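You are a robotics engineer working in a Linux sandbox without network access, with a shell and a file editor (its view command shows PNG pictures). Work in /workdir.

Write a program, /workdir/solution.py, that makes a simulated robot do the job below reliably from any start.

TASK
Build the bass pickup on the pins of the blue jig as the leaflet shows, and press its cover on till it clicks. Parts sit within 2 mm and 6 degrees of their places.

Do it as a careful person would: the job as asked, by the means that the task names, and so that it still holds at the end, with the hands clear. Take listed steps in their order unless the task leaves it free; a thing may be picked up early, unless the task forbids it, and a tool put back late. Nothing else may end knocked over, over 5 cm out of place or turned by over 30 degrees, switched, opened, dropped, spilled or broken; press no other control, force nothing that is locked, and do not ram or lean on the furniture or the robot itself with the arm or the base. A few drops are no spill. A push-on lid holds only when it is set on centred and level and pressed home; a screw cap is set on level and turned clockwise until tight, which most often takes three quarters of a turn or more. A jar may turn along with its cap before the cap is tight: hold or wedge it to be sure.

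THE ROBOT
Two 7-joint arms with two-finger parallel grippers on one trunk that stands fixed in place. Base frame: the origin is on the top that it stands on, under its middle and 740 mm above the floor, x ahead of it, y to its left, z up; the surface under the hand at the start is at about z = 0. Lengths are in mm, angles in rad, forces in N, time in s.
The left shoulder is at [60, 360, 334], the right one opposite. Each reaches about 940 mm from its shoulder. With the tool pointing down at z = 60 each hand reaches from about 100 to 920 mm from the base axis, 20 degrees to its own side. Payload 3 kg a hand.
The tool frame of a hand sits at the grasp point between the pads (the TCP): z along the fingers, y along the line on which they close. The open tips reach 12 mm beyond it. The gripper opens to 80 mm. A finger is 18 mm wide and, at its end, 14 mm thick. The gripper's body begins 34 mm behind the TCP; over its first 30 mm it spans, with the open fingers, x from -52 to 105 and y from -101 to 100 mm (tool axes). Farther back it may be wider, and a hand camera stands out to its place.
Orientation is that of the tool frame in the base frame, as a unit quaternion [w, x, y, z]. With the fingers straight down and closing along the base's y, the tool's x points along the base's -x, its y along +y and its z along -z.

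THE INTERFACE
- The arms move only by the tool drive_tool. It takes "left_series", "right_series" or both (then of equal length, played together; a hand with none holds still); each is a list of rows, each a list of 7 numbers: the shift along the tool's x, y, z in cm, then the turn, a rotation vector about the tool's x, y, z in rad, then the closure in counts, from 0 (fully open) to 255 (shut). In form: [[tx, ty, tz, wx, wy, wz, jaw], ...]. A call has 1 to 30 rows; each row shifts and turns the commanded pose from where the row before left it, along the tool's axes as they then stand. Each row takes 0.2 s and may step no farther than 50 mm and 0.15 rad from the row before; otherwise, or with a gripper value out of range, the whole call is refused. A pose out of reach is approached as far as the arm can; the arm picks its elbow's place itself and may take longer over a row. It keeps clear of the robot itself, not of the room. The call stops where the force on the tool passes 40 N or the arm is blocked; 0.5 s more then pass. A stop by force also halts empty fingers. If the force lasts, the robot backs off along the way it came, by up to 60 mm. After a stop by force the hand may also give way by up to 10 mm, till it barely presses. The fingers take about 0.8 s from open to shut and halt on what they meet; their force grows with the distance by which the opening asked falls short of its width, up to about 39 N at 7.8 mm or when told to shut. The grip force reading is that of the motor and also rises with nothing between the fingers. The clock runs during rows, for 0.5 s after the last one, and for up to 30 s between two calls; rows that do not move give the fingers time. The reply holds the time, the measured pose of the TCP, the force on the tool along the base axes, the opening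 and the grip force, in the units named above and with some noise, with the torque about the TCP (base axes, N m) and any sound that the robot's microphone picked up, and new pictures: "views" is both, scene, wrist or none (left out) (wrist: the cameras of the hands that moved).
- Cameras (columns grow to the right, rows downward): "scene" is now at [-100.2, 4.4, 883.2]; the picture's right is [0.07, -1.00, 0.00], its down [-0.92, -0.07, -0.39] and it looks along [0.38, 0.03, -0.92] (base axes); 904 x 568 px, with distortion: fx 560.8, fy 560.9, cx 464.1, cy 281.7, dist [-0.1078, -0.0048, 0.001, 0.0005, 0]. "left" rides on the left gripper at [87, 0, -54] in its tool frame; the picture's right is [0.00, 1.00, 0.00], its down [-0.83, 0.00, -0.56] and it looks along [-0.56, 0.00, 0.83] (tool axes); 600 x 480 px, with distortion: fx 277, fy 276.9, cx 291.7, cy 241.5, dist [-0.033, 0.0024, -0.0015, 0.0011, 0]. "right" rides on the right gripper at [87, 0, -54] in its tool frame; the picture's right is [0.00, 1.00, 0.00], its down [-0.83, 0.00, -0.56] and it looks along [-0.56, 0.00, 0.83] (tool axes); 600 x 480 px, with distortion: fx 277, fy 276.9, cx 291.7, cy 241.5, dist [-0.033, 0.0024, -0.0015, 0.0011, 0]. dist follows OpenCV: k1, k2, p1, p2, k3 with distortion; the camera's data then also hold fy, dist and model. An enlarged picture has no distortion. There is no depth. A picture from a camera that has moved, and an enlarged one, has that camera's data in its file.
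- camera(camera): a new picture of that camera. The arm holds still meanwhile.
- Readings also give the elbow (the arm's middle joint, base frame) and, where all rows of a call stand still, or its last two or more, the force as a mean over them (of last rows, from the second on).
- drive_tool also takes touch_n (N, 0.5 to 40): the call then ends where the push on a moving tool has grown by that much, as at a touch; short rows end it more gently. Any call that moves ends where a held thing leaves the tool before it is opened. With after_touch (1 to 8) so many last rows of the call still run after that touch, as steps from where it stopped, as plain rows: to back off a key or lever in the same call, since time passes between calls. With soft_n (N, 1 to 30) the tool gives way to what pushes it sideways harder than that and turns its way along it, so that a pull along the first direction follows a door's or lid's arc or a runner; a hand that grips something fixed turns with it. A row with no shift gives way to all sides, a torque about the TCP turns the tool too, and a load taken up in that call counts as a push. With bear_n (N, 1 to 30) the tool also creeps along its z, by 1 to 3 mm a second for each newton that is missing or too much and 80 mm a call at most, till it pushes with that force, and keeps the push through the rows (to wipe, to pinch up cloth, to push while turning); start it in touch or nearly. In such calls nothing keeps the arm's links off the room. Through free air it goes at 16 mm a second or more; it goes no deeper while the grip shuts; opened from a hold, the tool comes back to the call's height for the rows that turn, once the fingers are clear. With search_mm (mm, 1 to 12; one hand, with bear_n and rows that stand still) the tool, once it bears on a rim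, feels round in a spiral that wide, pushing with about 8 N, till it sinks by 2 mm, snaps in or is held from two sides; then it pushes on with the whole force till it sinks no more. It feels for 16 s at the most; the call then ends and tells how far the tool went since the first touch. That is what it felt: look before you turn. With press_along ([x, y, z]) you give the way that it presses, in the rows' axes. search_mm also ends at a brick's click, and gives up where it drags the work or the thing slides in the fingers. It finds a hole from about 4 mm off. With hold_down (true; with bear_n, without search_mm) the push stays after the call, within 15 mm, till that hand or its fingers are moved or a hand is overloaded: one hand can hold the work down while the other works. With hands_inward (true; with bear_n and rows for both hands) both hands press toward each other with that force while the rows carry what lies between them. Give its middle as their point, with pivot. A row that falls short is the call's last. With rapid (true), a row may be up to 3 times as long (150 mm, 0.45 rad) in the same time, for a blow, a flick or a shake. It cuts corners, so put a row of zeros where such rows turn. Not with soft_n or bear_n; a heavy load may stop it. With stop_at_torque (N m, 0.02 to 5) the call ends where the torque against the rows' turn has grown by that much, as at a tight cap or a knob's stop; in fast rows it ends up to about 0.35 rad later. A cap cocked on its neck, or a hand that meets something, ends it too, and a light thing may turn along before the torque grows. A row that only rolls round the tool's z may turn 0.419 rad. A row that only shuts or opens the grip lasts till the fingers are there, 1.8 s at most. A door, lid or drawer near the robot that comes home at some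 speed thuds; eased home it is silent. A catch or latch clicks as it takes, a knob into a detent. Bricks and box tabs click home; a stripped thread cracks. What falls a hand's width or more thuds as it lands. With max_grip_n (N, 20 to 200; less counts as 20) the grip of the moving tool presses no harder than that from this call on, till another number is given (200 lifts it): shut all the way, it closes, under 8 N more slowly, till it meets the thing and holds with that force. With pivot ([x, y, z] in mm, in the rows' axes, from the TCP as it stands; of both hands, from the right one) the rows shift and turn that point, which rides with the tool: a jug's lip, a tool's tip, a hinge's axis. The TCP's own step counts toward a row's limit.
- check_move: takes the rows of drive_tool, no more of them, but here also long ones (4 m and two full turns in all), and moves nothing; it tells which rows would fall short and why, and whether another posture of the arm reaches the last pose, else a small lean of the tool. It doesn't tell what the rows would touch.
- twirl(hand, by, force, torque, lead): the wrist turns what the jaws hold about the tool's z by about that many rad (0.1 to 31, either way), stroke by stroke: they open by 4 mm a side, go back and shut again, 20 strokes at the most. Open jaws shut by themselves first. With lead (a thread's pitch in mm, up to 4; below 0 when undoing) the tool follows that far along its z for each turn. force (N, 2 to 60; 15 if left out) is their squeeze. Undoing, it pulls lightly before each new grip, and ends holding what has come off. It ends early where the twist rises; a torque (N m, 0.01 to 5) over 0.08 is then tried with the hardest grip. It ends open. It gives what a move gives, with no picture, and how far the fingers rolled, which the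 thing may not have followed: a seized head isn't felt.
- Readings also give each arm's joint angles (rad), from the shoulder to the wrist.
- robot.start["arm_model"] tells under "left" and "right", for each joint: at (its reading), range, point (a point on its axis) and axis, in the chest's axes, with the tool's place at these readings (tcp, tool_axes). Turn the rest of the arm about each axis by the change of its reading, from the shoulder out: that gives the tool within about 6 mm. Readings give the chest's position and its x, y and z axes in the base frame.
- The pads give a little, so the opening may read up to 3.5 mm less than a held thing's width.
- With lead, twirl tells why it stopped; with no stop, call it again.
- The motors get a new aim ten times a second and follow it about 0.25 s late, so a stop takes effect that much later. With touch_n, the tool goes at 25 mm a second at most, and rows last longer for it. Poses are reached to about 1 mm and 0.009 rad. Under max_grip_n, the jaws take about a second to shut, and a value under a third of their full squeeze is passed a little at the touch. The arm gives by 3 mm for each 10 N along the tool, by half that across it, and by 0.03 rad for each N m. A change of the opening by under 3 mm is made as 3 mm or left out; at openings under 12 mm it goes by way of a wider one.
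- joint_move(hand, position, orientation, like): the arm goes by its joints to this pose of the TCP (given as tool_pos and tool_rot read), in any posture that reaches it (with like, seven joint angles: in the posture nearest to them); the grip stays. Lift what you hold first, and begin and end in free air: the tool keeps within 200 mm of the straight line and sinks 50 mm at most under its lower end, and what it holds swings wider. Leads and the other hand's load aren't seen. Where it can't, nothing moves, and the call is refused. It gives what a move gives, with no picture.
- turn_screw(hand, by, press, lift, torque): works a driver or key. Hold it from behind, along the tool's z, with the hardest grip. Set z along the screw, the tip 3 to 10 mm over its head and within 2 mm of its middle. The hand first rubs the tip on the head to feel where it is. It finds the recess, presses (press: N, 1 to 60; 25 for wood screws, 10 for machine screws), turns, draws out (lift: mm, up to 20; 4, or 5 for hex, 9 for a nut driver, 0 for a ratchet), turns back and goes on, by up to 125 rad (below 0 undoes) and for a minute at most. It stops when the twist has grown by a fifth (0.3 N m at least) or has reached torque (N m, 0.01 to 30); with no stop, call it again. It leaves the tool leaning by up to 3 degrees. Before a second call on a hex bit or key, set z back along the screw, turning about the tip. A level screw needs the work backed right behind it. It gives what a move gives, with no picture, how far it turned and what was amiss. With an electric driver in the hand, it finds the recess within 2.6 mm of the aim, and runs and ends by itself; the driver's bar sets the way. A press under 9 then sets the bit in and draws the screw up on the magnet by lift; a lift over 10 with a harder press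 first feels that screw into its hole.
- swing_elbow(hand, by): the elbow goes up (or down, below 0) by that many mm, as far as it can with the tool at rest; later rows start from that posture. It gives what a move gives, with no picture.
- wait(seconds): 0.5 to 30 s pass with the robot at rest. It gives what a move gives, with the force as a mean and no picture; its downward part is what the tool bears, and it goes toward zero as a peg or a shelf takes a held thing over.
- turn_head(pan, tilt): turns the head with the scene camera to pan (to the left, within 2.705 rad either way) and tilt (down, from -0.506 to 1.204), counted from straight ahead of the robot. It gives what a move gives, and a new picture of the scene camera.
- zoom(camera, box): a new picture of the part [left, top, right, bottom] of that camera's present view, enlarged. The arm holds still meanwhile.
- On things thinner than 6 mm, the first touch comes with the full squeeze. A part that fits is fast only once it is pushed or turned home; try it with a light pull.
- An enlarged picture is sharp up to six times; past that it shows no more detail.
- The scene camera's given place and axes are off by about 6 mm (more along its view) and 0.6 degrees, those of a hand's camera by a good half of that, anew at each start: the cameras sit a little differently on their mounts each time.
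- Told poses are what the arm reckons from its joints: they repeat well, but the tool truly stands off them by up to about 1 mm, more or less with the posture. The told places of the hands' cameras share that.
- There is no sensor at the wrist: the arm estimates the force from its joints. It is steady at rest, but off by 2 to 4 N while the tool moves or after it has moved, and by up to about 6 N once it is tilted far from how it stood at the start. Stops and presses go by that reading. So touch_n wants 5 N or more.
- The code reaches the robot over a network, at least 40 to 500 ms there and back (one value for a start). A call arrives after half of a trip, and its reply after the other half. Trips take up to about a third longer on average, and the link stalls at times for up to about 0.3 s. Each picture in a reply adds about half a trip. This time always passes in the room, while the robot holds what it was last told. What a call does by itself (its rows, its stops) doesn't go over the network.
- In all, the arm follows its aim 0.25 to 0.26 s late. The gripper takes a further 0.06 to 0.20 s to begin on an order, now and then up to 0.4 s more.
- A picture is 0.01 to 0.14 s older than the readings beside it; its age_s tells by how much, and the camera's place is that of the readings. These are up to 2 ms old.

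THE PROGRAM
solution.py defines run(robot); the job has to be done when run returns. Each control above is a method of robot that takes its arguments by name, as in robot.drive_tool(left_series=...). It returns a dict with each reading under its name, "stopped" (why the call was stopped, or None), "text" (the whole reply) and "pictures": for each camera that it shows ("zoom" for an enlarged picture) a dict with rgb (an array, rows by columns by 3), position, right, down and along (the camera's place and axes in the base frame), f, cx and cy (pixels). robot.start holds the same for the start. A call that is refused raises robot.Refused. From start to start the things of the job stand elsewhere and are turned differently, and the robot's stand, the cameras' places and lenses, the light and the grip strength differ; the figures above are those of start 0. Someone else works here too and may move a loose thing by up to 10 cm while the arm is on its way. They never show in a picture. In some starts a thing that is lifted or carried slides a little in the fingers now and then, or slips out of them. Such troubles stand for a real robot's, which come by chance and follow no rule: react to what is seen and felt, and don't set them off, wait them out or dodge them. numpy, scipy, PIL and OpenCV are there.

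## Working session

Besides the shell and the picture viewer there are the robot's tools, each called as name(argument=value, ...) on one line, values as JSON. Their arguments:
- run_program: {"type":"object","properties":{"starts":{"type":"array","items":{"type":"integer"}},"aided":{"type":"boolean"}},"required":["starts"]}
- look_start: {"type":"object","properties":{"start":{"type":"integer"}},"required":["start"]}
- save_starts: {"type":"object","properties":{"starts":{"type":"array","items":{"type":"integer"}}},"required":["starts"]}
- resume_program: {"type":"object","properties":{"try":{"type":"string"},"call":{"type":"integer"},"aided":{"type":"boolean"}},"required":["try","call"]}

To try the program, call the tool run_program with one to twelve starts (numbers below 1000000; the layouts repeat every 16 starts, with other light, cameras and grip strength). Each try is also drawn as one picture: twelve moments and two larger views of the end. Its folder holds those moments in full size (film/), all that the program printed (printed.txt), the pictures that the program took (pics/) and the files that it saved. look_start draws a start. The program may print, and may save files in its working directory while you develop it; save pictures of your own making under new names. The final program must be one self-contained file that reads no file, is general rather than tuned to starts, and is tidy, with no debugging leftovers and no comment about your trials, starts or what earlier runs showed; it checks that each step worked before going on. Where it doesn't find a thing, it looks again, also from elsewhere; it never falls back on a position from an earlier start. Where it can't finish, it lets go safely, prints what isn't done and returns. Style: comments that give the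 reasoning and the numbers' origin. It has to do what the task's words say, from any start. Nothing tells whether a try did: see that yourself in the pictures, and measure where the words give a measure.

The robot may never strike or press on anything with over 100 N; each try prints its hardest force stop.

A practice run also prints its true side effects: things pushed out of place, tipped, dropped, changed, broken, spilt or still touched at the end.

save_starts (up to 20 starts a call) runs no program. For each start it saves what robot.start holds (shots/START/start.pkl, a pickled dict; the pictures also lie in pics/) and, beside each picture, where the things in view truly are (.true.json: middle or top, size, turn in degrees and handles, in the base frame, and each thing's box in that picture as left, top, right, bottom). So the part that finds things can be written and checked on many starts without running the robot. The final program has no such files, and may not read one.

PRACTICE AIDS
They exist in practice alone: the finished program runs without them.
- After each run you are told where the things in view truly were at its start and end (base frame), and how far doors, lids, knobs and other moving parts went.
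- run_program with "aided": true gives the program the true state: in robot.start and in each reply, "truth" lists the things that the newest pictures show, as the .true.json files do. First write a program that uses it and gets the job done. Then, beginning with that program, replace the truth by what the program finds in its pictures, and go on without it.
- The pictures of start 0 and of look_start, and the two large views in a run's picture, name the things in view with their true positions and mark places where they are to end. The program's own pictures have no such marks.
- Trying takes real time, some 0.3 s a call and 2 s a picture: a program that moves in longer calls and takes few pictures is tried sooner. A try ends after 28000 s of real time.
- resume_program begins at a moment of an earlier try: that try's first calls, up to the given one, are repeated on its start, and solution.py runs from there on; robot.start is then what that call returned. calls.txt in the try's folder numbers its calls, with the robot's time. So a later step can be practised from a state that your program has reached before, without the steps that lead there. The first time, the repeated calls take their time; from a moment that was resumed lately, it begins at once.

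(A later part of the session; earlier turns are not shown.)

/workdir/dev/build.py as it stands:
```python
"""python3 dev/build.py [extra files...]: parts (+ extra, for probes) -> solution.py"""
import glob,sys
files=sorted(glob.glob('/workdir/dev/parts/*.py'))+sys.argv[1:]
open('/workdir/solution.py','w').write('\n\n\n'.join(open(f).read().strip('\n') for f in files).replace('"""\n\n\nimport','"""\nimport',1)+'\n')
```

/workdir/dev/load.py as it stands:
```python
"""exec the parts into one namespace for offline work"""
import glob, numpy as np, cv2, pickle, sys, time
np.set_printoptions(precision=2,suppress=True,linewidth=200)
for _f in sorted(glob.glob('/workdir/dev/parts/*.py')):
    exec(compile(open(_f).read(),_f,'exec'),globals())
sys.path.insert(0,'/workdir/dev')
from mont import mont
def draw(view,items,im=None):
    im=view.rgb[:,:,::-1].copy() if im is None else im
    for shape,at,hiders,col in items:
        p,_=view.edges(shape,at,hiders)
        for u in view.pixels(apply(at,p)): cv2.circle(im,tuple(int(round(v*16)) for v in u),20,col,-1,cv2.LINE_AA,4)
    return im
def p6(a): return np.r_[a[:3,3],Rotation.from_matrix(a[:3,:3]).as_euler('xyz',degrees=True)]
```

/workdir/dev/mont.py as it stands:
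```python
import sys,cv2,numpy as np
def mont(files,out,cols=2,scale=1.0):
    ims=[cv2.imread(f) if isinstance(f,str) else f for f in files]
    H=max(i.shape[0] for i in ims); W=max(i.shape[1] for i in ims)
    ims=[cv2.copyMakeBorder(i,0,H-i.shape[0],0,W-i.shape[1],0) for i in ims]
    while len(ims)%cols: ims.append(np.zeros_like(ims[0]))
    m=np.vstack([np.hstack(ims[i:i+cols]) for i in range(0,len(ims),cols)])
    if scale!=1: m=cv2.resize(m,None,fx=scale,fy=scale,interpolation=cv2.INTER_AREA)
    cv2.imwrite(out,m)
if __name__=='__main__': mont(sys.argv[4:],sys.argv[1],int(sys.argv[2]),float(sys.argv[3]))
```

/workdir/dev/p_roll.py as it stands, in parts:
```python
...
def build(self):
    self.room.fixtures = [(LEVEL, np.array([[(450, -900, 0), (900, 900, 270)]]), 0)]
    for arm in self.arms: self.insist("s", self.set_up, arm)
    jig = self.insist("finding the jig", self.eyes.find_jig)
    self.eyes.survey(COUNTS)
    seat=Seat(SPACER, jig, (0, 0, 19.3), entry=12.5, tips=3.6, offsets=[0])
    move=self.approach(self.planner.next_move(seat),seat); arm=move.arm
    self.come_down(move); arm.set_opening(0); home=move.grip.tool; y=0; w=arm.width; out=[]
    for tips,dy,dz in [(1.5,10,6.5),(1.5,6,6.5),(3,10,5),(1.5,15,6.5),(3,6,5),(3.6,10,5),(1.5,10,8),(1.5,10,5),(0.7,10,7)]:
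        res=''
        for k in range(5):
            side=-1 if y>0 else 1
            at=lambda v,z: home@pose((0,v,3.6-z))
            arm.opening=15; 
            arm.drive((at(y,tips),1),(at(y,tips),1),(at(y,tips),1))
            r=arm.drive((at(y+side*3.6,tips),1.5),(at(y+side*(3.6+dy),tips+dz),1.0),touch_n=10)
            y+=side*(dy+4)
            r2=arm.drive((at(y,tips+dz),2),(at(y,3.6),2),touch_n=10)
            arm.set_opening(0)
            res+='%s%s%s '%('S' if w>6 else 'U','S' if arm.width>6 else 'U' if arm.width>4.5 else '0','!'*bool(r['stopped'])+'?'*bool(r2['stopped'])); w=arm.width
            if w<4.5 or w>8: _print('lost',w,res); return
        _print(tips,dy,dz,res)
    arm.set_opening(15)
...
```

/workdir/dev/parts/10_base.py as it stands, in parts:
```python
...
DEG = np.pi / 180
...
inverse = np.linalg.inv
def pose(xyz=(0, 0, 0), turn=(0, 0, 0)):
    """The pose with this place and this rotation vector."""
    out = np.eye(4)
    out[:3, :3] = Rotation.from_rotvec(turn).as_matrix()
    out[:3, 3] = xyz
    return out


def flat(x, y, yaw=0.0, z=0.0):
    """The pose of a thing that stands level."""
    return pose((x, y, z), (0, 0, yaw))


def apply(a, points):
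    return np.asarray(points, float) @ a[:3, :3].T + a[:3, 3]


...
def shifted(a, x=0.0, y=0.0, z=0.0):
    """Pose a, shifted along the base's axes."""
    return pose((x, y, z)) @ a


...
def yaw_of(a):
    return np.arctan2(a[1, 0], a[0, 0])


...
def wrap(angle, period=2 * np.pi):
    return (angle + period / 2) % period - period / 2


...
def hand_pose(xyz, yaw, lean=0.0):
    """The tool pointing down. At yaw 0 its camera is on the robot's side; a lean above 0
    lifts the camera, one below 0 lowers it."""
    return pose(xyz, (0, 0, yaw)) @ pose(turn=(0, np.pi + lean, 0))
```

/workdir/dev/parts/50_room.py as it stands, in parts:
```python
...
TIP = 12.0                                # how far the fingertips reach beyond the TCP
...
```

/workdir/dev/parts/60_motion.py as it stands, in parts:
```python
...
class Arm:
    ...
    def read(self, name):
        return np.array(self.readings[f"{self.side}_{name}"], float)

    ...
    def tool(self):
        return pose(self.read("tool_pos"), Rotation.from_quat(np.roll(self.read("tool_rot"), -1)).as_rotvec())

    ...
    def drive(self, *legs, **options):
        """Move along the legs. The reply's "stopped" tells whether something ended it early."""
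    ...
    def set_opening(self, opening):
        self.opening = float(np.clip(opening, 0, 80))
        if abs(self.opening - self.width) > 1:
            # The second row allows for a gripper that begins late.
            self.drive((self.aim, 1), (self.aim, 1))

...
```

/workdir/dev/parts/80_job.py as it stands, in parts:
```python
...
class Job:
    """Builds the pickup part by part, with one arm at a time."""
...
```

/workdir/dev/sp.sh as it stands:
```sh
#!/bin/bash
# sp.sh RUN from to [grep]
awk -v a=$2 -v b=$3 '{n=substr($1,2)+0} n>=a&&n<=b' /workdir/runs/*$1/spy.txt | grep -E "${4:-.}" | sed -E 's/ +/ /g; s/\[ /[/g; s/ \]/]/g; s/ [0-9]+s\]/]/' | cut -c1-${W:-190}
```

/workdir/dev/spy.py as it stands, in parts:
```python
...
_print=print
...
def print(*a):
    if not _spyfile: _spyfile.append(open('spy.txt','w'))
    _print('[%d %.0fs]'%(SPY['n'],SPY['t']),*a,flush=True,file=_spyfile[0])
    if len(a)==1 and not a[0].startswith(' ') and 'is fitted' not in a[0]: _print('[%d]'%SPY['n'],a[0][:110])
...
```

run_program(starts=[97,106], aided=true)

```text
start 97: the program ran to its end; ended at 64 s after 46 calls; force stops 0; side effects: none; picture: runs/045_start97/film.png
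truly, at the start (base frame, mm): brass baseplate middle [223.0, 66.0, 7.0], turned -1.0 degrees; ceramic bar magnet middle [445.0, 38.0, 4.0], turned -166.0 degrees; maple spacer middle [510.0, -105.0, 4.0], turned -88.0 degrees; wound coil middle [143.0, -90.0, 7.0], turned 159.0 degrees; maple spacer middle [397.0, -213.0, 4.0], turned -80.0 degrees; wound coil middle [328.0, 192.0, 7.0], turned -107.0 degrees; steel pole piece middle [330.0, -245.0, 12.0], turned 11.0 degrees; steel pole piece middle [297.0, -336.0, 12.0], turned -115.0 degrees; steel pole piece middle [342.0, -160.0, 12.0], turned -123.0 degrees; steel pole piece middle [500.0, -282.0, 12.0], turned 53.0 degrees; steel pole piece middle [214.0, -51.0, 12.0], turned 23.0 degrees; steel pole piece middle [227.0, -90.0, 12.0], turned -49.0 degrees; steel pole piece middle [407.0, -65.0, 12.0], turned -150.0 degrees; steel pole piece middle [227.0, -302.0, 12.0], turned -37.0 degrees; cream pickup cover middle [462.0, 162.0, 12.0], turned -84.0 degrees; bass pickup leaflet middle [633.0, -38.0, 133.0], turned -89.0 degrees
truly, at the end (base frame, mm): brass baseplate middle [223.0, 66.0, 7.0], turned -1.0 degrees; ceramic bar magnet middle [445.0, 38.0, 4.0], turned -166.0 degrees; maple spacer middle [510.0, -105.0, 4.0], turned -88.0 degrees; wound coil middle [143.0, -90.0, 7.0], turned 159.0 degrees; maple spacer middle [397.0, -213.0, 4.0], turned -80.0 degrees; wound coil middle [328.0, 192.0, 7.0], turned -107.0 degrees; steel pole piece middle [330.0, -245.0, 12.0], turned 11.0 degrees; steel pole piece middle [297.0, -336.0, 12.0], turned -115.0 degrees; steel pole piece middle [342.0, -160.0, 12.0], turned -123.0 degrees; steel pole piece middle [500.0, -282.0, 12.0], turned 53.0 degrees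; steel pole piece middle [214.0, -51.0, 12.0], turned 23.0 degrees; steel pole piece middle [227.0, -90.0, 12.0], turned -49.0 degrees; steel pole piece middle [407.0, -65.0, 12.0], turned -150.0 degrees; steel pole piece middle [227.0, -302.0, 12.0], turned -37.0 degrees; cream pickup cover middle [462.0, 162.0, 12.0], turned -84.0 degrees; ukulele neck leaflet middle [627.0, 448.0, 133.0], turned -90.0 degrees
lost 0.0 U0 
[41] the pickup is built and its cover has clicked

start 106: the program ran to its end; ended at 64 s after 44 calls; force stops 0; side effects: none; picture: runs/045_start106/film.png
truly, at the start (base frame, mm): brass baseplate middle [209.0, 121.0, 7.0], turned 69.0 degrees; ceramic bar magnet middle [245.0, -390.0, 4.0], turned -74.0 degrees; maple spacer middle [481.0, -177.0, 4.0], turned -71.0 degrees; wound coil middle [342.0, 181.0, 7.0], turned -83.0 degrees; maple spacer middle [409.0, -223.0, 4.0], turned -83.0 degrees; wound coil middle [443.0, 115.0, 7.0], turned 6.0 degrees; steel pole piece middle [273.0, 6.0, 12.0], turned 135.0 degrees; steel pole piece middle [187.0, -40.0, 12.0], turned -98.0 degrees; steel pole piece middle [470.0, -348.0, 12.0], turned -169.0 degrees; steel pole piece middle [311.0, -264.0, 12.0], turned -111.0 degrees; steel pole piece middle [262.0, -89.0, 12.0], turned 7.0 degrees; steel pole piece middle [115.0, -50.0, 12.0], turned -118.0 degrees; steel pole piece middle [149.0, -258.0, 12.0], turned 121.0 degrees; steel pole piece middle [310.0, -208.0, 12.0], turned 178.0 degrees; cream pickup cover middle [435.0, -74.0, 12.0], turned -6.0 degrees; bass pickup leaflet middle [633.0, -6.0, 133.0], turned -92.0 degrees
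truly, at the end (base frame, mm): brass baseplate middle [209.0, 121.0, 7.0], turned 69.0 degrees; ceramic bar magnet middle [245.0, -390.0, 4.0], turned -74.0 degrees; maple spacer middle [481.0, -177.0, 4.0], turned -71.0 degrees; wound coil middle [342.0, 181.0, 7.0], turned -83.0 degrees; maple spacer middle [409.0, -223.0, 4.0], turned -83.0 degrees; wound coil middle [443.0, 115.0, 7.0], turned 6.0 degrees; steel pole piece middle [273.0, 6.0, 12.0], turned 135.0 degrees; steel pole piece middle [187.0, -40.0, 12.0], turned -98.0 degrees; steel pole piece middle [470.0, -348.0, 12.0], turned -169.0 degrees; steel pole piece middle [311.0, -264.0, 12.0], turned -111.0 degrees; steel pole piece middle [262.0, -89.0, 12.0], turned 7.0 degrees; steel pole piece middle [115.0, -50.0, 12.0], turned -118.0 degrees; steel pole piece middle [149.0, -258.0, 12.0], turned 121.0 degrees; steel pole piece middle [310.0, -208.0, 12.0], turned 178.0 degrees; cream pickup cover middle [435.0, -74.0, 12.0], turned -6.0 degrees; ukulele neck leaflet middle [627.0, 448.0, 133.0], turned -90.0 degrees
lost 0.0 U0 
[40] the pickup is built and its cover has clicked
```

```bash
cd /workdir && W=200 dev/sp.sh 045_start97 25 46 | tail -22
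```

```text
[29] FIND {'block': 1, 'cover': 1, 'baseplate': 1, 'coil': 2, 'magnet': 1, 'spacer': 2, 'pole': 8} -> bl(251,-193|96) co(462,163|92) ba(222,66|90) co(141,-90|98) co(327,193|98) ma(445,39|100) sp(397,-
[29] PLAN spacer [511. -106.] drag left lean -16 yaw 2 open 0.0 cost 2.2 to [441. -108.] q [0.82 0.62 -0.03 1.91 -0.44 0.46 1.22] 0.4s
[29] route left [0. -0.5 -0. 2.29 0. 1.34 0.] -> [0.79 0.43 0.02 1.93 -0.37 0.63 1.13] [0.82 0.62 -0.03 1.91 -0.44 0.46 1.22]
[34] fit examine spacer pic 34 sup 1.00 d [0.14 -0.34 -0.1 -0.08 -0. -0.29] at [509.67 -104.38 0.07 -0.13 0.03 91.74]
[34] PLAN spacer [510. -104.] drag left lean -16 yaw 2 open 0.0 cost 1.5 to [440. -107.] q [0.83 0.61 -0.03 1.92 -0.44 0.45 1.21] 0.4s
[37] drive {'touch_n': 8} off [-0.06 0.08 0.41 -0.2 0.13 0.15] F [0.3 -0.3 0.2] T [-0.07 0.06 -0.18] z 15.5
[39] drive {'touch_n': 10} off [0.03 -0.58 0.73 -0.2 0.13 0.15] F [0.1 -0.7 -0.8] T [-0.11 -0.11 -0.12] z 19.4
[40] drive {'touch_n': 10} off [0.13 -0.22 1.5 -0.2 0.13 0.15] F [-1.7 0.2 0.3] T [0. -0.17 0.] z 14.4
[41] the pickup is built and its cover has clicked
[42] route left [0.82 0.66 -0.05 1.94 -0.47 0.39 1.24] -> [0.68 0.45 0.12 1.98 -0.48 0.57 1.2] [0. -0.5 0. 2.3 0. 1.34 0.]
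```

```bash
cd /workdir && sed -i 's/    move=self.approach(self.planner.next_move(seat),seat); arm=move.arm/    max(self.room.loose(SPACER),key=lambda t:t.at[0,3]).shape=MAGNET\n&/' dev/p_roll.py && python3 dev/build.py dev/spy.py dev/p_roll.py
```

```text
(no output)
```

run_program(starts=[97,106], aided=true)

```text
start 97: the program ran to its end; ended at 129 s after 80 calls; force stops 1, the hardest at 40 N; side effects: bp spacer1 is still touched; picture: runs/046_start97/film.png
truly, at the start (base frame, mm): brass baseplate middle [223.0, 66.0, 7.0], turned -1.0 degrees; ceramic bar magnet middle [445.0, 38.0, 4.0], turned -166.0 degrees; maple spacer middle [510.0, -105.0, 4.0], turned -88.0 degrees; wound coil middle [143.0, -90.0, 7.0], turned 159.0 degrees; maple spacer middle [397.0, -213.0, 4.0], turned -80.0 degrees; wound coil middle [328.0, 192.0, 7.0], turned -107.0 degrees; steel pole piece middle [330.0, -245.0, 12.0], turned 11.0 degrees; steel pole piece middle [297.0, -336.0, 12.0], turned -115.0 degrees; steel pole piece middle [342.0, -160.0, 12.0], turned -123.0 degrees; steel pole piece middle [500.0, -282.0, 12.0], turned 53.0 degrees; steel pole piece middle [214.0, -51.0, 12.0], turned 23.0 degrees; steel pole piece middle [227.0, -90.0, 12.0], turned -49.0 degrees; steel pole piece middle [407.0, -65.0, 12.0], turned -150.0 degrees; steel pole piece middle [227.0, -302.0, 12.0], turned -37.0 degrees; cream pickup cover middle [462.0, 162.0, 12.0], turned -84.0 degrees; bass pickup leaflet middle [633.0, -38.0, 133.0], turned -89.0 degrees
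truly, at the end (base frame, mm): brass baseplate middle [223.0, 66.0, 7.0], turned -1.0 degrees; ceramic bar magnet middle [445.0, 38.0, 4.0], turned -166.0 degrees; maple spacer middle [510.0, -105.0, 4.0], turned -88.0 degrees; wound coil middle [143.0, -90.0, 7.0], turned 159.0 degrees; maple spacer middle [464.0, 360.0, 427.0], turned 0.0 degrees; wound coil middle [328.0, 192.0, 7.0], turned -107.0 degrees; steel pole piece middle [330.0, -245.0, 12.0], turned 11.0 degrees; steel pole piece middle [297.0, -336.0, 12.0], turned -115.0 degrees; steel pole piece middle [342.0, -160.0, 12.0], turned -123.0 degrees; steel pole piece middle [500.0, -282.0, 12.0], turned 53.0 degrees; steel pole piece middle [214.0, -51.0, 12.0], turned 23.0 degrees; steel pole piece middle [227.0, -90.0, 12.0], turned -49.0 degrees; steel pole piece middle [407.0, -65.0, 12.0], turned -150.0 degrees; steel pole piece middle [227.0, -302.0, 12.0], turned -37.0 degrees; cream pickup cover middle [462.0, 162.0, 12.0], turned -84.0 degrees; ukulele neck leaflet middle [627.0, 448.0, 133.0], turned -90.0 degrees
1.5 10 6.5 UU UU UU UU UU 
lost 11.0 UU UU UU US 
[75] the pickup is built and its cover has clicked

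start 106: the program ran to its end; ended at 242 s after 129 calls; force stops 1, the hardest at 40 N; side effects: bp spacer1 is still touched; picture: runs/046_start106/film.png
truly, at the start (base frame, mm): brass baseplate middle [209.0, 121.0, 7.0], turned 69.0 degrees; ceramic bar magnet middle [245.0, -390.0, 4.0], turned -74.0 degrees; maple spacer middle [481.0, -177.0, 4.0], turned -71.0 degrees; wound coil middle [342.0, 181.0, 7.0], turned -83.0 degrees; maple spacer middle [409.0, -223.0, 4.0], turned -83.0 degrees; wound coil middle [443.0, 115.0, 7.0], turned 6.0 degrees; steel pole piece middle [273.0, 6.0, 12.0], turned 135.0 degrees; steel pole piece middle [187.0, -40.0, 12.0], turned -98.0 degrees; steel pole piece middle [470.0, -348.0, 12.0], turned -169.0 degrees; steel pole piece middle [311.0, -264.0, 12.0], turned -111.0 degrees; steel pole piece middle [262.0, -89.0, 12.0], turned 7.0 degrees; steel pole piece middle [115.0, -50.0, 12.0], turned -118.0 degrees; steel pole piece middle [149.0, -258.0, 12.0], turned 121.0 degrees; steel pole piece middle [310.0, -208.0, 12.0], turned 178.0 degrees; cream pickup cover middle [435.0, -74.0, 12.0], turned -6.0 degrees; bass pickup leaflet middle [633.0, -6.0, 133.0], turned -92.0 degrees
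truly, at the end (base frame, mm): brass baseplate middle [209.0, 121.0, 7.0], turned 69.0 degrees; ceramic bar magnet middle [245.0, -390.0, 4.0], turned -74.0 degrees; maple spacer middle [481.0, -177.0, 4.0], turned -71.0 degrees; wound coil middle [342.0, 181.0, 7.0], turned -83.0 degrees; maple spacer middle [469.0, 359.0, 428.0], turned 0.0 degrees; wound coil middle [443.0, 115.0, 7.0], turned 6.0 degrees; steel pole piece middle [273.0, 6.0, 12.0], turned 135.0 degrees; steel pole piece middle [187.0, -40.0, 12.0], turned -98.0 degrees; steel pole piece middle [470.0, -348.0, 12.0], turned -169.0 degrees; steel pole piece middle [311.0, -264.0, 12.0], turned -111.0 degrees; steel pole piece middle [262.0, -89.0, 12.0], turned 7.0 degrees; steel pole piece middle [115.0, -50.0, 12.0], turned -118.0 degrees; steel pole piece middle [149.0, -258.0, 12.0], turned 121.0 degrees; steel pole piece middle [310.0, -208.0, 12.0], turned 178.0 degrees; cream pickup cover middle [435.0, -74.0, 12.0], turned -6.0 degrees; ukulele neck leaflet middle [627.0, 448.0, 133.0], turned -90.0 degrees
1.5 10 6.5 UU UU UU UU UU 
1.5 6 6.5 UU UU UU! UU UU 
3 10 5 UU UU UU UU UU 
1.5 15 6.5 UU UU UU UU UU! 
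lost 11.1 US 
[124] the pickup is built and its cover has clicked
```

```bash
cd /workdir && python3 - <<'EOF'
s=open('dev/p_roll.py').read()
s=s[:s.index('    for tips,dy,dz')]+'''    def tr():
        r=self.robot.zoom(camera=arm.side,box=[220,150,380,278])
        t=min([x for x in r['truth'] if 'spacer' in x['name']],key=lambda x:np.hypot(*(np.array(x['centre'])-arm.tool[:3,3])[:2]))
        return '%d'%t['tilt']
    at=lambda v,z: home@pose((0,v,3.6-z))
    for tips,dy,dz in [(1.5,10,8),(0.3,6,8),(3,10,6)]:
        side=-1 if y>0 else 1
        arm.opening=15
        arm.drive((at(y,tips),1),(at(y,tips),1),(at(y,tips),1))
        res=[]
        for u in np.linspace(0,1,8):
            arm.drive((at(y+side*(4.6+dy*u),tips+dz*u),1)); res.append(tr())
        y+=side*(dy+4)
        arm.opening=30
        arm.drive((at(y,12),2),(at(y,12),2),(at(y,12),2),(at(y,3.6),2),touch_n=10)
        arm.set_opening(0)
        _print(tips,dy,dz,' '.join(res),arm.width)
    arm.set_opening(15)
Job.build=build
'''
open('dev/p_roll2.py','w').write(s)
EOF
python3 dev/build.py dev/spy.py dev/p_roll2.py
```

```text
(no output)
```

run_program(starts=[97], aided=true)

```text
start 97: the program ran to its end; ended at 109 s after 102 calls; force stops 0; side effects: none; picture: runs/047_start97/film.png
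truly, at the start (base frame, mm): brass baseplate middle [223.0, 66.0, 7.0], turned -1.0 degrees; ceramic bar magnet middle [445.0, 38.0, 4.0], turned -166.0 degrees; maple spacer middle [510.0, -105.0, 4.0], turned -88.0 degrees; wound coil middle [143.0, -90.0, 7.0], turned 159.0 degrees; maple spacer middle [397.0, -213.0, 4.0], turned -80.0 degrees; wound coil middle [328.0, 192.0, 7.0], turned -107.0 degrees; steel pole piece middle [330.0, -245.0, 12.0], turned 11.0 degrees; steel pole piece middle [297.0, -336.0, 12.0], turned -115.0 degrees; steel pole piece middle [342.0, -160.0, 12.0], turned -123.0 degrees; steel pole piece middle [500.0, -282.0, 12.0], turned 53.0 degrees; steel pole piece middle [214.0, -51.0, 12.0], turned 23.0 degrees; steel pole piece middle [227.0, -90.0, 12.0], turned -49.0 degrees; steel pole piece middle [407.0, -65.0, 12.0], turned -150.0 degrees; steel pole piece middle [227.0, -302.0, 12.0], turned -37.0 degrees; cream pickup cover middle [462.0, 162.0, 12.0], turned -84.0 degrees; bass pickup leaflet middle [633.0, -38.0, 133.0], turned -89.0 degrees
truly, at the end (base frame, mm): brass baseplate middle [223.0, 66.0, 7.0], turned -1.0 degrees; ceramic bar magnet middle [445.0, 38.0, 4.0], turned -166.0 degrees; maple spacer middle [510.0, -105.0, 4.0], turned -88.0 degrees; wound coil middle [143.0, -90.0, 7.0], turned 159.0 degrees; maple spacer middle [387.0, -215.0, 4.0], turned -81.0 degrees; wound coil middle [328.0, 192.0, 7.0], turned -107.0 degrees; steel pole piece middle [330.0, -245.0, 12.0], turned 11.0 degrees; steel pole piece middle [297.0, -336.0, 12.0], turned -115.0 degrees; steel pole piece middle [342.0, -160.0, 12.0], turned -123.0 degrees; steel pole piece middle [500.0, -282.0, 12.0], turned 53.0 degrees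; steel pole piece middle [214.0, -51.0, 12.0], turned 23.0 degrees; steel pole piece middle [227.0, -90.0, 12.0], turned -49.0 degrees; steel pole piece middle [407.0, -65.0, 12.0], turned -150.0 degrees; steel pole piece middle [227.0, -302.0, 12.0], turned -37.0 degrees; cream pickup cover middle [462.0, 162.0, 12.0], turned -84.0 degrees; ukulele neck leaflet middle [627.0, 448.0, 133.0], turned -90.0 degrees
1.5 10 8 0 0 0 0 0 0 12 0 5.5
0.3 6 8 0 0 0 0 0 0 3 0 5.5
3 10 6 0 0 0 0 0 0 0 0 5.5
[97] the pickup is built and its cover has clicked
```

```bash
cd /workdir && python3 - <<'EOF'
s=open('dev/p_roll.py').read()
s=s[:s.index('    for tips,dy,dz')]+'''    at=lambda v,z: home@pose((0,v,3.6-z))
    for d,press in [(2.5,1.2),(1.5,1.2),(3.5,1.2),(4.5,1.2),(2.5,2),(3.5,2),(2.5,.6)]:
        res=''
        for k in range(6):
            side=-1 if y>0 else 1
            wide,high=(7.8,6.8) if w>6 else (6.8,7.8)
            front=y+side*wide/2
            arc=[at(front+side*(high*np.sin(a)-d*np.cos(a)-8),high*np.cos(a)+d*np.sin(a)-press) for a in np.array([0,20,40,60,80])*DEG]
            arm.set_opening(16)
            arm.drive((at(y,11),3),(shifted(arc[0],z=4),3))
            r=arm.drive((arc[0],1.5),(arc[0],1),(arc[0],1),*[(a,0.8) for a in arc[1:]],touch_n=20)
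            y=front+side*high/2
            arm.set_opening(26)
            r2=arm.drive((at(y,3.6),2),touch_n=10)
            arm.set_opening(0)
            res+='%s%s%s '%('S' if w>6 else 'U','S' if arm.width>6 else 'U' if arm.width>4.5 else '0','!'*bool(r['stopped'])+'?'*bool(r2['stopped'])); w=arm.width
            if w<4.5 or w>8: _print('lost',w,res); arm.set_opening(20); return
        _print(d,press,res)
    arm.set_opening(15)
Job.build=build
'''
open('dev/p_roll2.py','w').write(s)
EOF
python3 dev/build.py dev/spy.py dev/p_roll2.py
```

```text
(no output)
```

run_program(starts=[97], aided=true)

```text
start 97: the program ran to its end; ended at 444 s after 240 calls; force stops 0; side effects: none; picture: runs/048_start97/film.png
truly, at the start (base frame, mm): brass baseplate middle [223.0, 66.0, 7.0], turned -1.0 degrees; ceramic bar magnet middle [445.0, 38.0, 4.0], turned -166.0 degrees; maple spacer middle [510.0, -105.0, 4.0], turned -88.0 degrees; wound coil middle [143.0, -90.0, 7.0], turned 159.0 degrees; maple spacer middle [397.0, -213.0, 4.0], turned -80.0 degrees; wound coil middle [328.0, 192.0, 7.0], turned -107.0 degrees; steel pole piece middle [330.0, -245.0, 12.0], turned 11.0 degrees; steel pole piece middle [297.0, -336.0, 12.0], turned -115.0 degrees; steel pole piece middle [342.0, -160.0, 12.0], turned -123.0 degrees; steel pole piece middle [500.0, -282.0, 12.0], turned 53.0 degrees; steel pole piece middle [214.0, -51.0, 12.0], turned 23.0 degrees; steel pole piece middle [227.0, -90.0, 12.0], turned -49.0 degrees; steel pole piece middle [407.0, -65.0, 12.0], turned -150.0 degrees; steel pole piece middle [227.0, -302.0, 12.0], turned -37.0 degrees; cream pickup cover middle [462.0, 162.0, 12.0], turned -84.0 degrees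; bass pickup leaflet middle [633.0, -38.0, 133.0], turned -89.0 degrees
truly, at the end (base frame, mm): brass baseplate middle [223.0, 66.0, 7.0], turned -1.0 degrees; ceramic bar magnet middle [445.0, 38.0, 4.0], turned -166.0 degrees; maple spacer middle [510.0, -105.0, 4.0], turned -88.0 degrees; wound coil middle [143.0, -90.0, 7.0], turned 159.0 degrees; maple spacer middle [397.0, -212.0, 3.0], turned -81.0 degrees; wound coil middle [328.0, 192.0, 7.0], turned -107.0 degrees; steel pole piece middle [330.0, -245.0, 12.0], turned 11.0 degrees; steel pole piece middle [297.0, -336.0, 12.0], turned -115.0 degrees; steel pole piece middle [342.0, -160.0, 12.0], turned -123.0 degrees; steel pole piece middle [500.0, -282.0, 12.0], turned 53.0 degrees; steel pole piece middle [214.0, -51.0, 12.0], turned 23.0 degrees; steel pole piece middle [227.0, -90.0, 12.0], turned -49.0 degrees; steel pole piece middle [407.0, -65.0, 12.0], turned -150.0 degrees; steel pole piece middle [227.0, -302.0, 12.0], turned -37.0 degrees; cream pickup cover middle [462.0, 162.0, 12.0], turned -84.0 degrees; ukulele neck leaflet middle [627.0, 448.0, 133.0], turned -90.0 degrees
2.5 1.2 US SS SU US SS SS 
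1.5 1.2 SS SS SS SU US SS 
3.5 1.2 SS SS SS SS SS SS 
4.5 1.2 SS SS SS SS SS SS 
2.5 2 SS SS SS SS SS SS 
lost 0.0 SS S0 
[235] the pickup is built and its cover has clicked
```

```bash
cd /workdir && python3 - <<'EOF'
s=open('dev/p_roll.py').read()
s=s[:s.index('    for tips,dy,dz')]+'''    at=lambda v,z: home@pose((0,v,3.6-z))
    x=home[0,3]
    sets=[(0.5,1.2,0),(1.0,1.2,0),(1.5,.6,0),(1.0,2,0)] if x<300 else [(1.5,1.2,12),(2.5,1.2,12),(3.5,1.2,12),(2.5,2,12)] if x<400 else [(1.5,1.2,17),(2.5,1.2,17),(3.5,1.2,17),(2.5,.6,17)]
    for d,press,roll in sets:
        res=''
        for k in range(7):
            side=-1 if y>0 else 1
            wide,high=(7.8,6.8) if w>6 else (6.8,7.8)
            front=y+side*wide/2; ro=roll*DEG
            edge=pose((0,side*8,TIP))
            arc=[at(front+side*(high*np.sin(a)-d*np.cos(max(a,ro))-8),high*np.cos(a)+d*np.sin(max(a,ro))-press)@edge@pose(turn=(side*ro,0,0))@inverse(edge) for a in np.array([0,20,40,55,70])*DEG]
            arm.set_opening(16)
            arm.drive((at(y,12),3),(shifted(arc[0],z=4),3),(shifted(arc[0],z=4),3))
            off=(shifted(arc[0],z=4)-arm.tool)[:3,3]; arc=[shifted(a,*off) for a in arc]
            r=arm.drive((arc[0],1.5),(arc[0],1),(arc[0],1),*[(a,0.8) for a in arc[1:]],touch_n=20)
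            y=front+side*high/2
            arm.opening=32
            r2=arm.drive((shifted(arm.aim,z=8),3),(at(y-side*3,12),3),(at(y-side*3,3.6),2),touch_n=10); y-=side*3
            arm.set_opening(0)
            res+='%s%s%s '%('S' if w>6 else 'U','S' if arm.width>6 else 'U' if arm.width>4.5 else '0','!'*bool(r['stopped'])+'?'*bool(r2['stopped'])); w=arm.width
            if w<4.5 or w>8: _print('lost',w,res); arm.set_opening(20); return
        _print(d,press,roll,res)
    arm.set_opening(15)
Job.build=build
'''
open('dev/p_roll2.py','w').write(s)
EOF
python3 dev/build.py dev/spy.py dev/p_roll2.py
```

```text
(no output)
```

run_program(starts=[99,97,106], aided=true)

```text
start 99: the program ran to its end; ended at 376 s after 184 calls; force stops 0; side effects: none; picture: runs/049_start99/film.png
truly, at the start (base frame, mm): brass baseplate middle [170.0, 111.0, 7.0], turned -179.0 degrees; ceramic bar magnet middle [395.0, -127.0, 4.0], turned -154.0 degrees; maple spacer middle [282.0, -224.0, 4.0], turned -125.0 degrees; wound coil middle [286.0, 117.0, 7.0], turned -94.0 degrees; maple spacer middle [379.0, -278.0, 4.0], turned -100.0 degrees; wound coil middle [345.0, 11.0, 7.0], turned -81.0 degrees; steel pole piece middle [126.0, -32.0, 12.0], turned -95.0 degrees; steel pole piece middle [330.0, -293.0, 12.0], turned -167.0 degrees; steel pole piece middle [449.0, -270.0, 12.0], turned -132.0 degrees; steel pole piece middle [373.0, -219.0, 5.0], turned -101.0 degrees; steel pole piece middle [236.0, -96.0, 12.0], turned 93.0 degrees; steel pole piece middle [388.0, -25.0, 12.0], turned 135.0 degrees; steel pole piece middle [212.0, 29.0, 12.0], turned -126.0 degrees; steel pole piece middle [209.0, -61.0, 12.0], turned -123.0 degrees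; cream pickup cover middle [395.0, 169.0, 12.0], turned 98.0 degrees; bass pickup leaflet middle [580.0, -83.0, 133.0], turned -89.0 degrees
truly, at the end (base frame, mm): brass baseplate middle [170.0, 111.0, 7.0], turned -179.0 degrees; ceramic bar magnet middle [395.0, -127.0, 4.0], turned -154.0 degrees; maple spacer middle [284.0, -225.0, 4.0], turned -125.0 degrees; wound coil middle [286.0, 117.0, 7.0], turned -94.0 degrees; maple spacer middle [379.0, -278.0, 4.0], turned -100.0 degrees; wound coil middle [345.0, 11.0, 7.0], turned -81.0 degrees; steel pole piece middle [126.0, -32.0, 12.0], turned -95.0 degrees; steel pole piece middle [330.0, -293.0, 12.0], turned -167.0 degrees; steel pole piece middle [449.0, -270.0, 12.0], turned -132.0 degrees; steel pole piece middle [373.0, -219.0, 5.0], turned -101.0 degrees; steel pole piece middle [236.0, -96.0, 12.0], turned 93.0 degrees; steel pole piece middle [388.0, -25.0, 12.0], turned 135.0 degrees; steel pole piece middle [212.0, 29.0, 12.0], turned -126.0 degrees; steel pole piece middle [209.0, -61.0, 12.0], turned -123.0 degrees; cream pickup cover middle [395.0, 169.0, 12.0], turned 98.0 degrees; ukulele neck leaflet middle [577.0, 398.0, 133.0], turned -90.0 degrees
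0.5 1.2 0 UU UU US SS SS SS SS 
1.0 1.2 0 SS SU UU US SS SS SS 
1.5 0.6 0 SU UU US SS SS SS SS 
1.0 2 0 SS SU UU US SS SU UU 
[179] the pickup is built and its cover has clicked

start 97: the program ran to its end; ended at 42 s after 34 calls; force stops 0; side effects: none; picture: runs/049_start97/film.png
truly, at the start (base frame, mm): brass baseplate middle [223.0, 66.0, 7.0], turned -1.0 degrees; ceramic bar magnet middle [445.0, 38.0, 4.0], turned -166.0 degrees; maple spacer middle [510.0, -105.0, 4.0], turned -88.0 degrees; wound coil middle [143.0, -90.0, 7.0], turned 159.0 degrees; maple spacer middle [397.0, -213.0, 4.0], turned -80.0 degrees; wound coil middle [328.0, 192.0, 7.0], turned -107.0 degrees; steel pole piece middle [330.0, -245.0, 12.0], turned 11.0 degrees; steel pole piece middle [297.0, -336.0, 12.0], turned -115.0 degrees; steel pole piece middle [342.0, -160.0, 12.0], turned -123.0 degrees; steel pole piece middle [500.0, -282.0, 12.0], turned 53.0 degrees; steel pole piece middle [214.0, -51.0, 12.0], turned 23.0 degrees; steel pole piece middle [227.0, -90.0, 12.0], turned -49.0 degrees; steel pole piece middle [407.0, -65.0, 12.0], turned -150.0 degrees; steel pole piece middle [227.0, -302.0, 12.0], turned -37.0 degrees; cream pickup cover middle [462.0, 162.0, 12.0], turned -84.0 degrees; bass pickup leaflet middle [633.0, -38.0, 133.0], turned -89.0 degrees
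truly, at the end (base frame, mm): brass baseplate middle [223.0, 66.0, 7.0], turned -1.0 degrees; ceramic bar magnet middle [445.0, 38.0, 4.0], turned -166.0 degrees; maple spacer middle [510.0, -105.0, 4.0], turned -88.0 degrees; wound coil middle [143.0, -90.0, 7.0], turned 159.0 degrees; maple spacer middle [377.0, -161.0, 4.0], turned -79.0 degrees; wound coil middle [328.0, 192.0, 7.0], turned -107.0 degrees; steel pole piece middle [330.0, -245.0, 12.0], turned 11.0 degrees; steel pole piece middle [297.0, -336.0, 12.0], turned -115.0 degrees; steel pole piece middle [342.0, -160.0, 12.0], turned -123.0 degrees; steel pole piece middle [500.0, -282.0, 12.0], turned 53.0 degrees; steel pole piece middle [214.0, -51.0, 12.0], turned 23.0 degrees; steel pole piece middle [227.0, -90.0, 12.0], turned -49.0 degrees; steel pole piece middle [407.0, -65.0, 12.0], turned -150.0 degrees; steel pole piece middle [227.0, -302.0, 12.0], turned -37.0 degrees; cream pickup cover middle [462.0, 162.0, 12.0], turned -84.0 degrees; pole block middle [252.0, -192.0, 7.0], turned -90.0 degrees
CRASH pproach(self.planner.next_move(seat),seat); arm=move.arm
  File "solution.py", line 1760, in approach
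    self.eyes.examine(arm, move.thing)
    ~~~~~~~~~~~~~~~~~^^^^^^^^^^^^^^^^^
  File "solution.py", line 1587, in examine
    raise Setback(f"the {thing.shape.name} is not where it was seen")
<run_path>.Setback: the spacer is not where it was seen

start 106: the program ran to its end; ended at 79 s after 52 calls; force stops 0; side effects: none; picture: runs/049_start106/film.png
truly, at the start (base frame, mm): brass baseplate middle [209.0, 121.0, 7.0], turned 69.0 degrees; ceramic bar magnet middle [245.0, -390.0, 4.0], turned -74.0 degrees; maple spacer middle [481.0, -177.0, 4.0], turned -71.0 degrees; wound coil middle [342.0, 181.0, 7.0], turned -83.0 degrees; maple spacer middle [409.0, -223.0, 4.0], turned -83.0 degrees; wound coil middle [443.0, 115.0, 7.0], turned 6.0 degrees; steel pole piece middle [273.0, 6.0, 12.0], turned 135.0 degrees; steel pole piece middle [187.0, -40.0, 12.0], turned -98.0 degrees; steel pole piece middle [470.0, -348.0, 12.0], turned -169.0 degrees; steel pole piece middle [311.0, -264.0, 12.0], turned -111.0 degrees; steel pole piece middle [262.0, -89.0, 12.0], turned 7.0 degrees; steel pole piece middle [115.0, -50.0, 12.0], turned -118.0 degrees; steel pole piece middle [149.0, -258.0, 12.0], turned 121.0 degrees; steel pole piece middle [310.0, -208.0, 12.0], turned 178.0 degrees; cream pickup cover middle [435.0, -74.0, 12.0], turned -6.0 degrees; bass pickup leaflet middle [633.0, -6.0, 133.0], turned -92.0 degrees
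truly, at the end (base frame, mm): brass baseplate middle [209.0, 121.0, 7.0], turned 69.0 degrees; ceramic bar magnet middle [245.0, -390.0, 4.0], turned -74.0 degrees; maple spacer middle [481.0, -177.0, 4.0], turned -71.0 degrees; wound coil middle [342.0, 181.0, 7.0], turned -83.0 degrees; maple spacer middle [400.0, -224.0, 4.0], turned -82.0 degrees; wound coil middle [443.0, 115.0, 7.0], turned 6.0 degrees; steel pole piece middle [273.0, 6.0, 12.0], turned 135.0 degrees; steel pole piece middle [187.0, -40.0, 12.0], turned -98.0 degrees; steel pole piece middle [470.0, -348.0, 12.0], turned -169.0 degrees; steel pole piece middle [311.0, -264.0, 12.0], turned -111.0 degrees; steel pole piece middle [262.0, -89.0, 12.0], turned 7.0 degrees; steel pole piece middle [115.0, -50.0, 12.0], turned -118.0 degrees; steel pole piece middle [149.0, -258.0, 12.0], turned 121.0 degrees; steel pole piece middle [310.0, -208.0, 12.0], turned 178.0 degrees; cream pickup cover middle [435.0, -74.0, 12.0], turned -6.0 degrees; ukulele neck leaflet middle [627.0, 448.0, 133.0], turned -90.0 degrees
lost 0.0 U0? 
[46] the pickup is built and its cover has clicked
```

```bash
cd /workdir && W=200 dev/sp.sh 049_start106 38 47 | tail -6; python3 - <<'EOF'
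s=open('dev/p_roll2.py').read()
s=s.replace("[(0.5,1.2,0),(1.0,1.2,0),(1.5,.6,0),(1.0,2,0)] if x<300 else [(1.5,1.2,12),(2.5,1.2,12),(3.5,1.2,12),(2.5,2,12)] if x<400 else","[(1.5,1.2,12),(2.5,1.2,12),(3.5,1.2,12),(2.5,2,12)] if x<300 else")
s=s.replace("(at(y-side*3,3.6),2),touch_n=10); y-=side*3","(at(y-side*3,12),3)); r2=arm.drive((at(y-side*3,3.6),2),touch_n=15); y-=side*3").replace("arm.opening=32","arm.opening=40")
open('dev/p_roll2.py','w').write(s)
EOF
python3 dev/build.py dev/spy.py dev/p_roll2.py
```

```text
[39] drive {'touch_n': 8} off [0.13 0.1 0.13 0.09 -0.12 0.03] F [-0.8 -1.4 1.1] T [0.11 0. -0.13] z 15.6
[43] drive {'touch_n': 20} off [-0.13 -0.33 -1.05 -0.04 -0.08 0.1] F [-5. 2.1 5.8] T [-0.14 -0.35 0.09] z 18.5
[44] drive_tool left stopped in row 2 (left hand): TOUCH's line, as far along as the tool got F [-1.6, 1.5, 4.4] w 31.9
[44] drive {'touch_n': 10} off [-0.32 3.11 -4.97 16.78 0.05 0.01] F [-1.6 1.5 4.4] T [-0.04 -0.15 0.03] z 20.7
[46] the pickup is built and its cover has clicked
[47] route left [0.82 0.85 0.19 1.51 0.15 0.94 -0.59] -> [0.72 0.7 0.3 1.52 0.08 1.08 -0.52] [0.61 0.34 0.15 1.77 0.04 1.09 -0.34] [0. -0.5 0. 2.3 0. 1.34 0.]
```

run_program(starts=[99,106], aided=true)

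```text
start 99: the program ran to its end; ended at 461 s after 214 calls; force stops 0; side effects: none; picture: runs/050_start99/film.png
truly, at the start (base frame, mm): brass baseplate middle [170.0, 111.0, 7.0], turned -179.0 degrees; ceramic bar magnet middle [395.0, -127.0, 4.0], turned -154.0 degrees; maple spacer middle [282.0, -224.0, 4.0], turned -125.0 degrees; wound coil middle [286.0, 117.0, 7.0], turned -94.0 degrees; maple spacer middle [379.0, -278.0, 4.0], turned -100.0 degrees; wound coil middle [345.0, 11.0, 7.0], turned -81.0 degrees; steel pole piece middle [126.0, -32.0, 12.0], turned -95.0 degrees; steel pole piece middle [330.0, -293.0, 12.0], turned -167.0 degrees; steel pole piece middle [449.0, -270.0, 12.0], turned -132.0 degrees; steel pole piece middle [373.0, -219.0, 5.0], turned -101.0 degrees; steel pole piece middle [236.0, -96.0, 12.0], turned 93.0 degrees; steel pole piece middle [388.0, -25.0, 12.0], turned 135.0 degrees; steel pole piece middle [212.0, 29.0, 12.0], turned -126.0 degrees; steel pole piece middle [209.0, -61.0, 12.0], turned -123.0 degrees; cream pickup cover middle [395.0, 169.0, 12.0], turned 98.0 degrees; bass pickup leaflet middle [580.0, -83.0, 133.0], turned -89.0 degrees
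truly, at the end (base frame, mm): brass baseplate middle [170.0, 111.0, 7.0], turned -179.0 degrees; ceramic bar magnet middle [395.0, -127.0, 4.0], turned -154.0 degrees; maple spacer middle [279.0, -228.0, 3.0], turned -125.0 degrees; wound coil middle [286.0, 117.0, 7.0], turned -94.0 degrees; maple spacer middle [379.0, -278.0, 4.0], turned -100.0 degrees; wound coil middle [345.0, 11.0, 7.0], turned -81.0 degrees; steel pole piece middle [126.0, -32.0, 12.0], turned -95.0 degrees; steel pole piece middle [330.0, -293.0, 12.0], turned -167.0 degrees; steel pole piece middle [449.0, -270.0, 12.0], turned -132.0 degrees; steel pole piece middle [373.0, -219.0, 5.0], turned -101.0 degrees; steel pole piece middle [236.0, -96.0, 12.0], turned 93.0 degrees; steel pole piece middle [388.0, -25.0, 12.0], turned 135.0 degrees; steel pole piece middle [212.0, 29.0, 12.0], turned -126.0 degrees; steel pole piece middle [209.0, -61.0, 12.0], turned -123.0 degrees; cream pickup cover middle [395.0, 169.0, 12.0], turned 98.0 degrees; ukulele neck leaflet middle [577.0, 398.0, 133.0], turned -90.0 degrees
1.5 1.2 12 UU US SS SS SS SS SS 
2.5 1.2 12 SS SS SS SS SU UU UU 
3.5 1.2 12 UU UU UU UU UU UU UU 
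2.5 2 12 US SS SU US SU US SS 
[209] the pickup is built and its cover has clicked

start 106: the program ran to its end; ended at 515 s after 214 calls; force stops 0; side effects: none; picture: runs/050_start106/film.png
truly, at the start (base frame, mm): brass baseplate middle [209.0, 121.0, 7.0], turned 69.0 degrees; ceramic bar magnet middle [245.0, -390.0, 4.0], turned -74.0 degrees; maple spacer middle [481.0, -177.0, 4.0], turned -71.0 degrees; wound coil middle [342.0, 181.0, 7.0], turned -83.0 degrees; maple spacer middle [409.0, -223.0, 4.0], turned -83.0 degrees; wound coil middle [443.0, 115.0, 7.0], turned 6.0 degrees; steel pole piece middle [273.0, 6.0, 12.0], turned 135.0 degrees; steel pole piece middle [187.0, -40.0, 12.0], turned -98.0 degrees; steel pole piece middle [470.0, -348.0, 12.0], turned -169.0 degrees; steel pole piece middle [311.0, -264.0, 12.0], turned -111.0 degrees; steel pole piece middle [262.0, -89.0, 12.0], turned 7.0 degrees; steel pole piece middle [115.0, -50.0, 12.0], turned -118.0 degrees; steel pole piece middle [149.0, -258.0, 12.0], turned 121.0 degrees; steel pole piece middle [310.0, -208.0, 12.0], turned 178.0 degrees; cream pickup cover middle [435.0, -74.0, 12.0], turned -6.0 degrees; bass pickup leaflet middle [633.0, -6.0, 133.0], turned -92.0 degrees
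truly, at the end (base frame, mm): brass baseplate middle [209.0, 121.0, 7.0], turned 69.0 degrees; ceramic bar magnet middle [245.0, -390.0, 4.0], turned -74.0 degrees; maple spacer middle [481.0, -177.0, 4.0], turned -71.0 degrees; wound coil middle [342.0, 181.0, 7.0], turned -83.0 degrees; maple spacer middle [411.0, -226.0, 4.0], turned -83.0 degrees; wound coil middle [443.0, 115.0, 7.0], turned 6.0 degrees; steel pole piece middle [273.0, 6.0, 12.0], turned 135.0 degrees; steel pole piece middle [187.0, -40.0, 12.0], turned -98.0 degrees; steel pole piece middle [470.0, -348.0, 12.0], turned -169.0 degrees; steel pole piece middle [311.0, -264.0, 12.0], turned -111.0 degrees; steel pole piece middle [262.0, -89.0, 12.0], turned 7.0 degrees; steel pole piece middle [115.0, -50.0, 12.0], turned -118.0 degrees; steel pole piece middle [149.0, -258.0, 12.0], turned 121.0 degrees; steel pole piece middle [310.0, -208.0, 12.0], turned 178.0 degrees; cream pickup cover middle [435.0, -74.0, 12.0], turned -6.0 degrees; ukulele neck leaflet middle [627.0, 448.0, 133.0], turned -90.0 degrees
1.5 1.2 17 UU UU UU US SU US SS 
2.5 1.2 17 SU US SU US SU US SU 
3.5 1.2 17 US SS SS SS SS SS SS 
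2.5 0.6 17 SS SS SS SS SU US SU 
[209] the pickup is built and its cover has clicked
```

```bash
cd /workdir && python3 - <<'EOF'
s=open('dev/p_roll.py').read()
s=s[:s.index('    for tips,dy,dz')]+'''    at=lambda v,z: home@pose((0,v,3.6-z))
    x=home[0,3]
    lean,press=(-16,1.5) if x<300 else (-25,1.5) if x<400 else (-25,2.5)
    ground=flat(*home[:2,3],yaw_of(home))
    yaw=90 if abs(wrap(yaw_of(home)+np.pi/2-np.pi))<np.pi/2 else 270
    G=ground@flat(0,0,yaw*DEG)           # its x points to where the camera is
    u=0
    for d in (2,3,4,5):
        res=''
        for k in range(6):
            wide,high=(7.8,6.8) if w>6 else (6.8,7.8)
            tool=G@flat(0,0,np.pi)@hand_pose((-u-wide/2,0,high),0,lean*DEG)@pose((9-d,0,-TIP))
            go=lambda t,v,z=0: shifted(t,*G[:2,0]*v,z)
            arm.set_opening(20); arm.drive((go(home,u,20),8)); arm.opening=0
            arm.drive((go(tool,0,20),10),(go(tool,0,6),5),(tool,3))
            r=arm.drive((go(tool,0,-press),1),(go(tool,12,-press),2),touch_n=20)
            arm.drive((shifted(arm.aim,z=20),8)); arm.opening=50
            arm.drive((go(home,u+8,20),10),(go(home,u+8),4))
            arm.set_opening(0); arm.opening=20; arm.set_opening(20); arm.drive((go(home,u-6),4),(go(home,u),4)); arm.set_opening(0)
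            res+='%s%s%s '%('S' if w>6 else 'U','S' if arm.width>6 else 'U' if arm.width>4.5 else '0','!'*bool(r['stopped'])); w=arm.width
            if w<4.5 or w>8: _print('lost',w,res); arm.set_opening(20); return
        _print(d,press,lean,res)
    arm.set_opening(15)
Job.build=build
'''
open('dev/p_roll3.py','w').write(s)
EOF
python3 dev/build.py dev/spy.py dev/p_roll3.py; OMP_NUM_THREADS=1 python3 - <<'EOF'
exec(open('/workdir/dev/load.py').read())
t=hand_pose((0,0,6.8),0,-20*DEG)@pose((9-2,0,-TIP))
print(apply(t,[(-9,0,12),(9,0,12),(87,0,-54)]), yaw_of(t))
EOF
```

```text
[[   1.88    0.      7.48]
 [ -15.04    0.      1.33]
 [-110.9     0.     36.67]] 3.141592653589793
```

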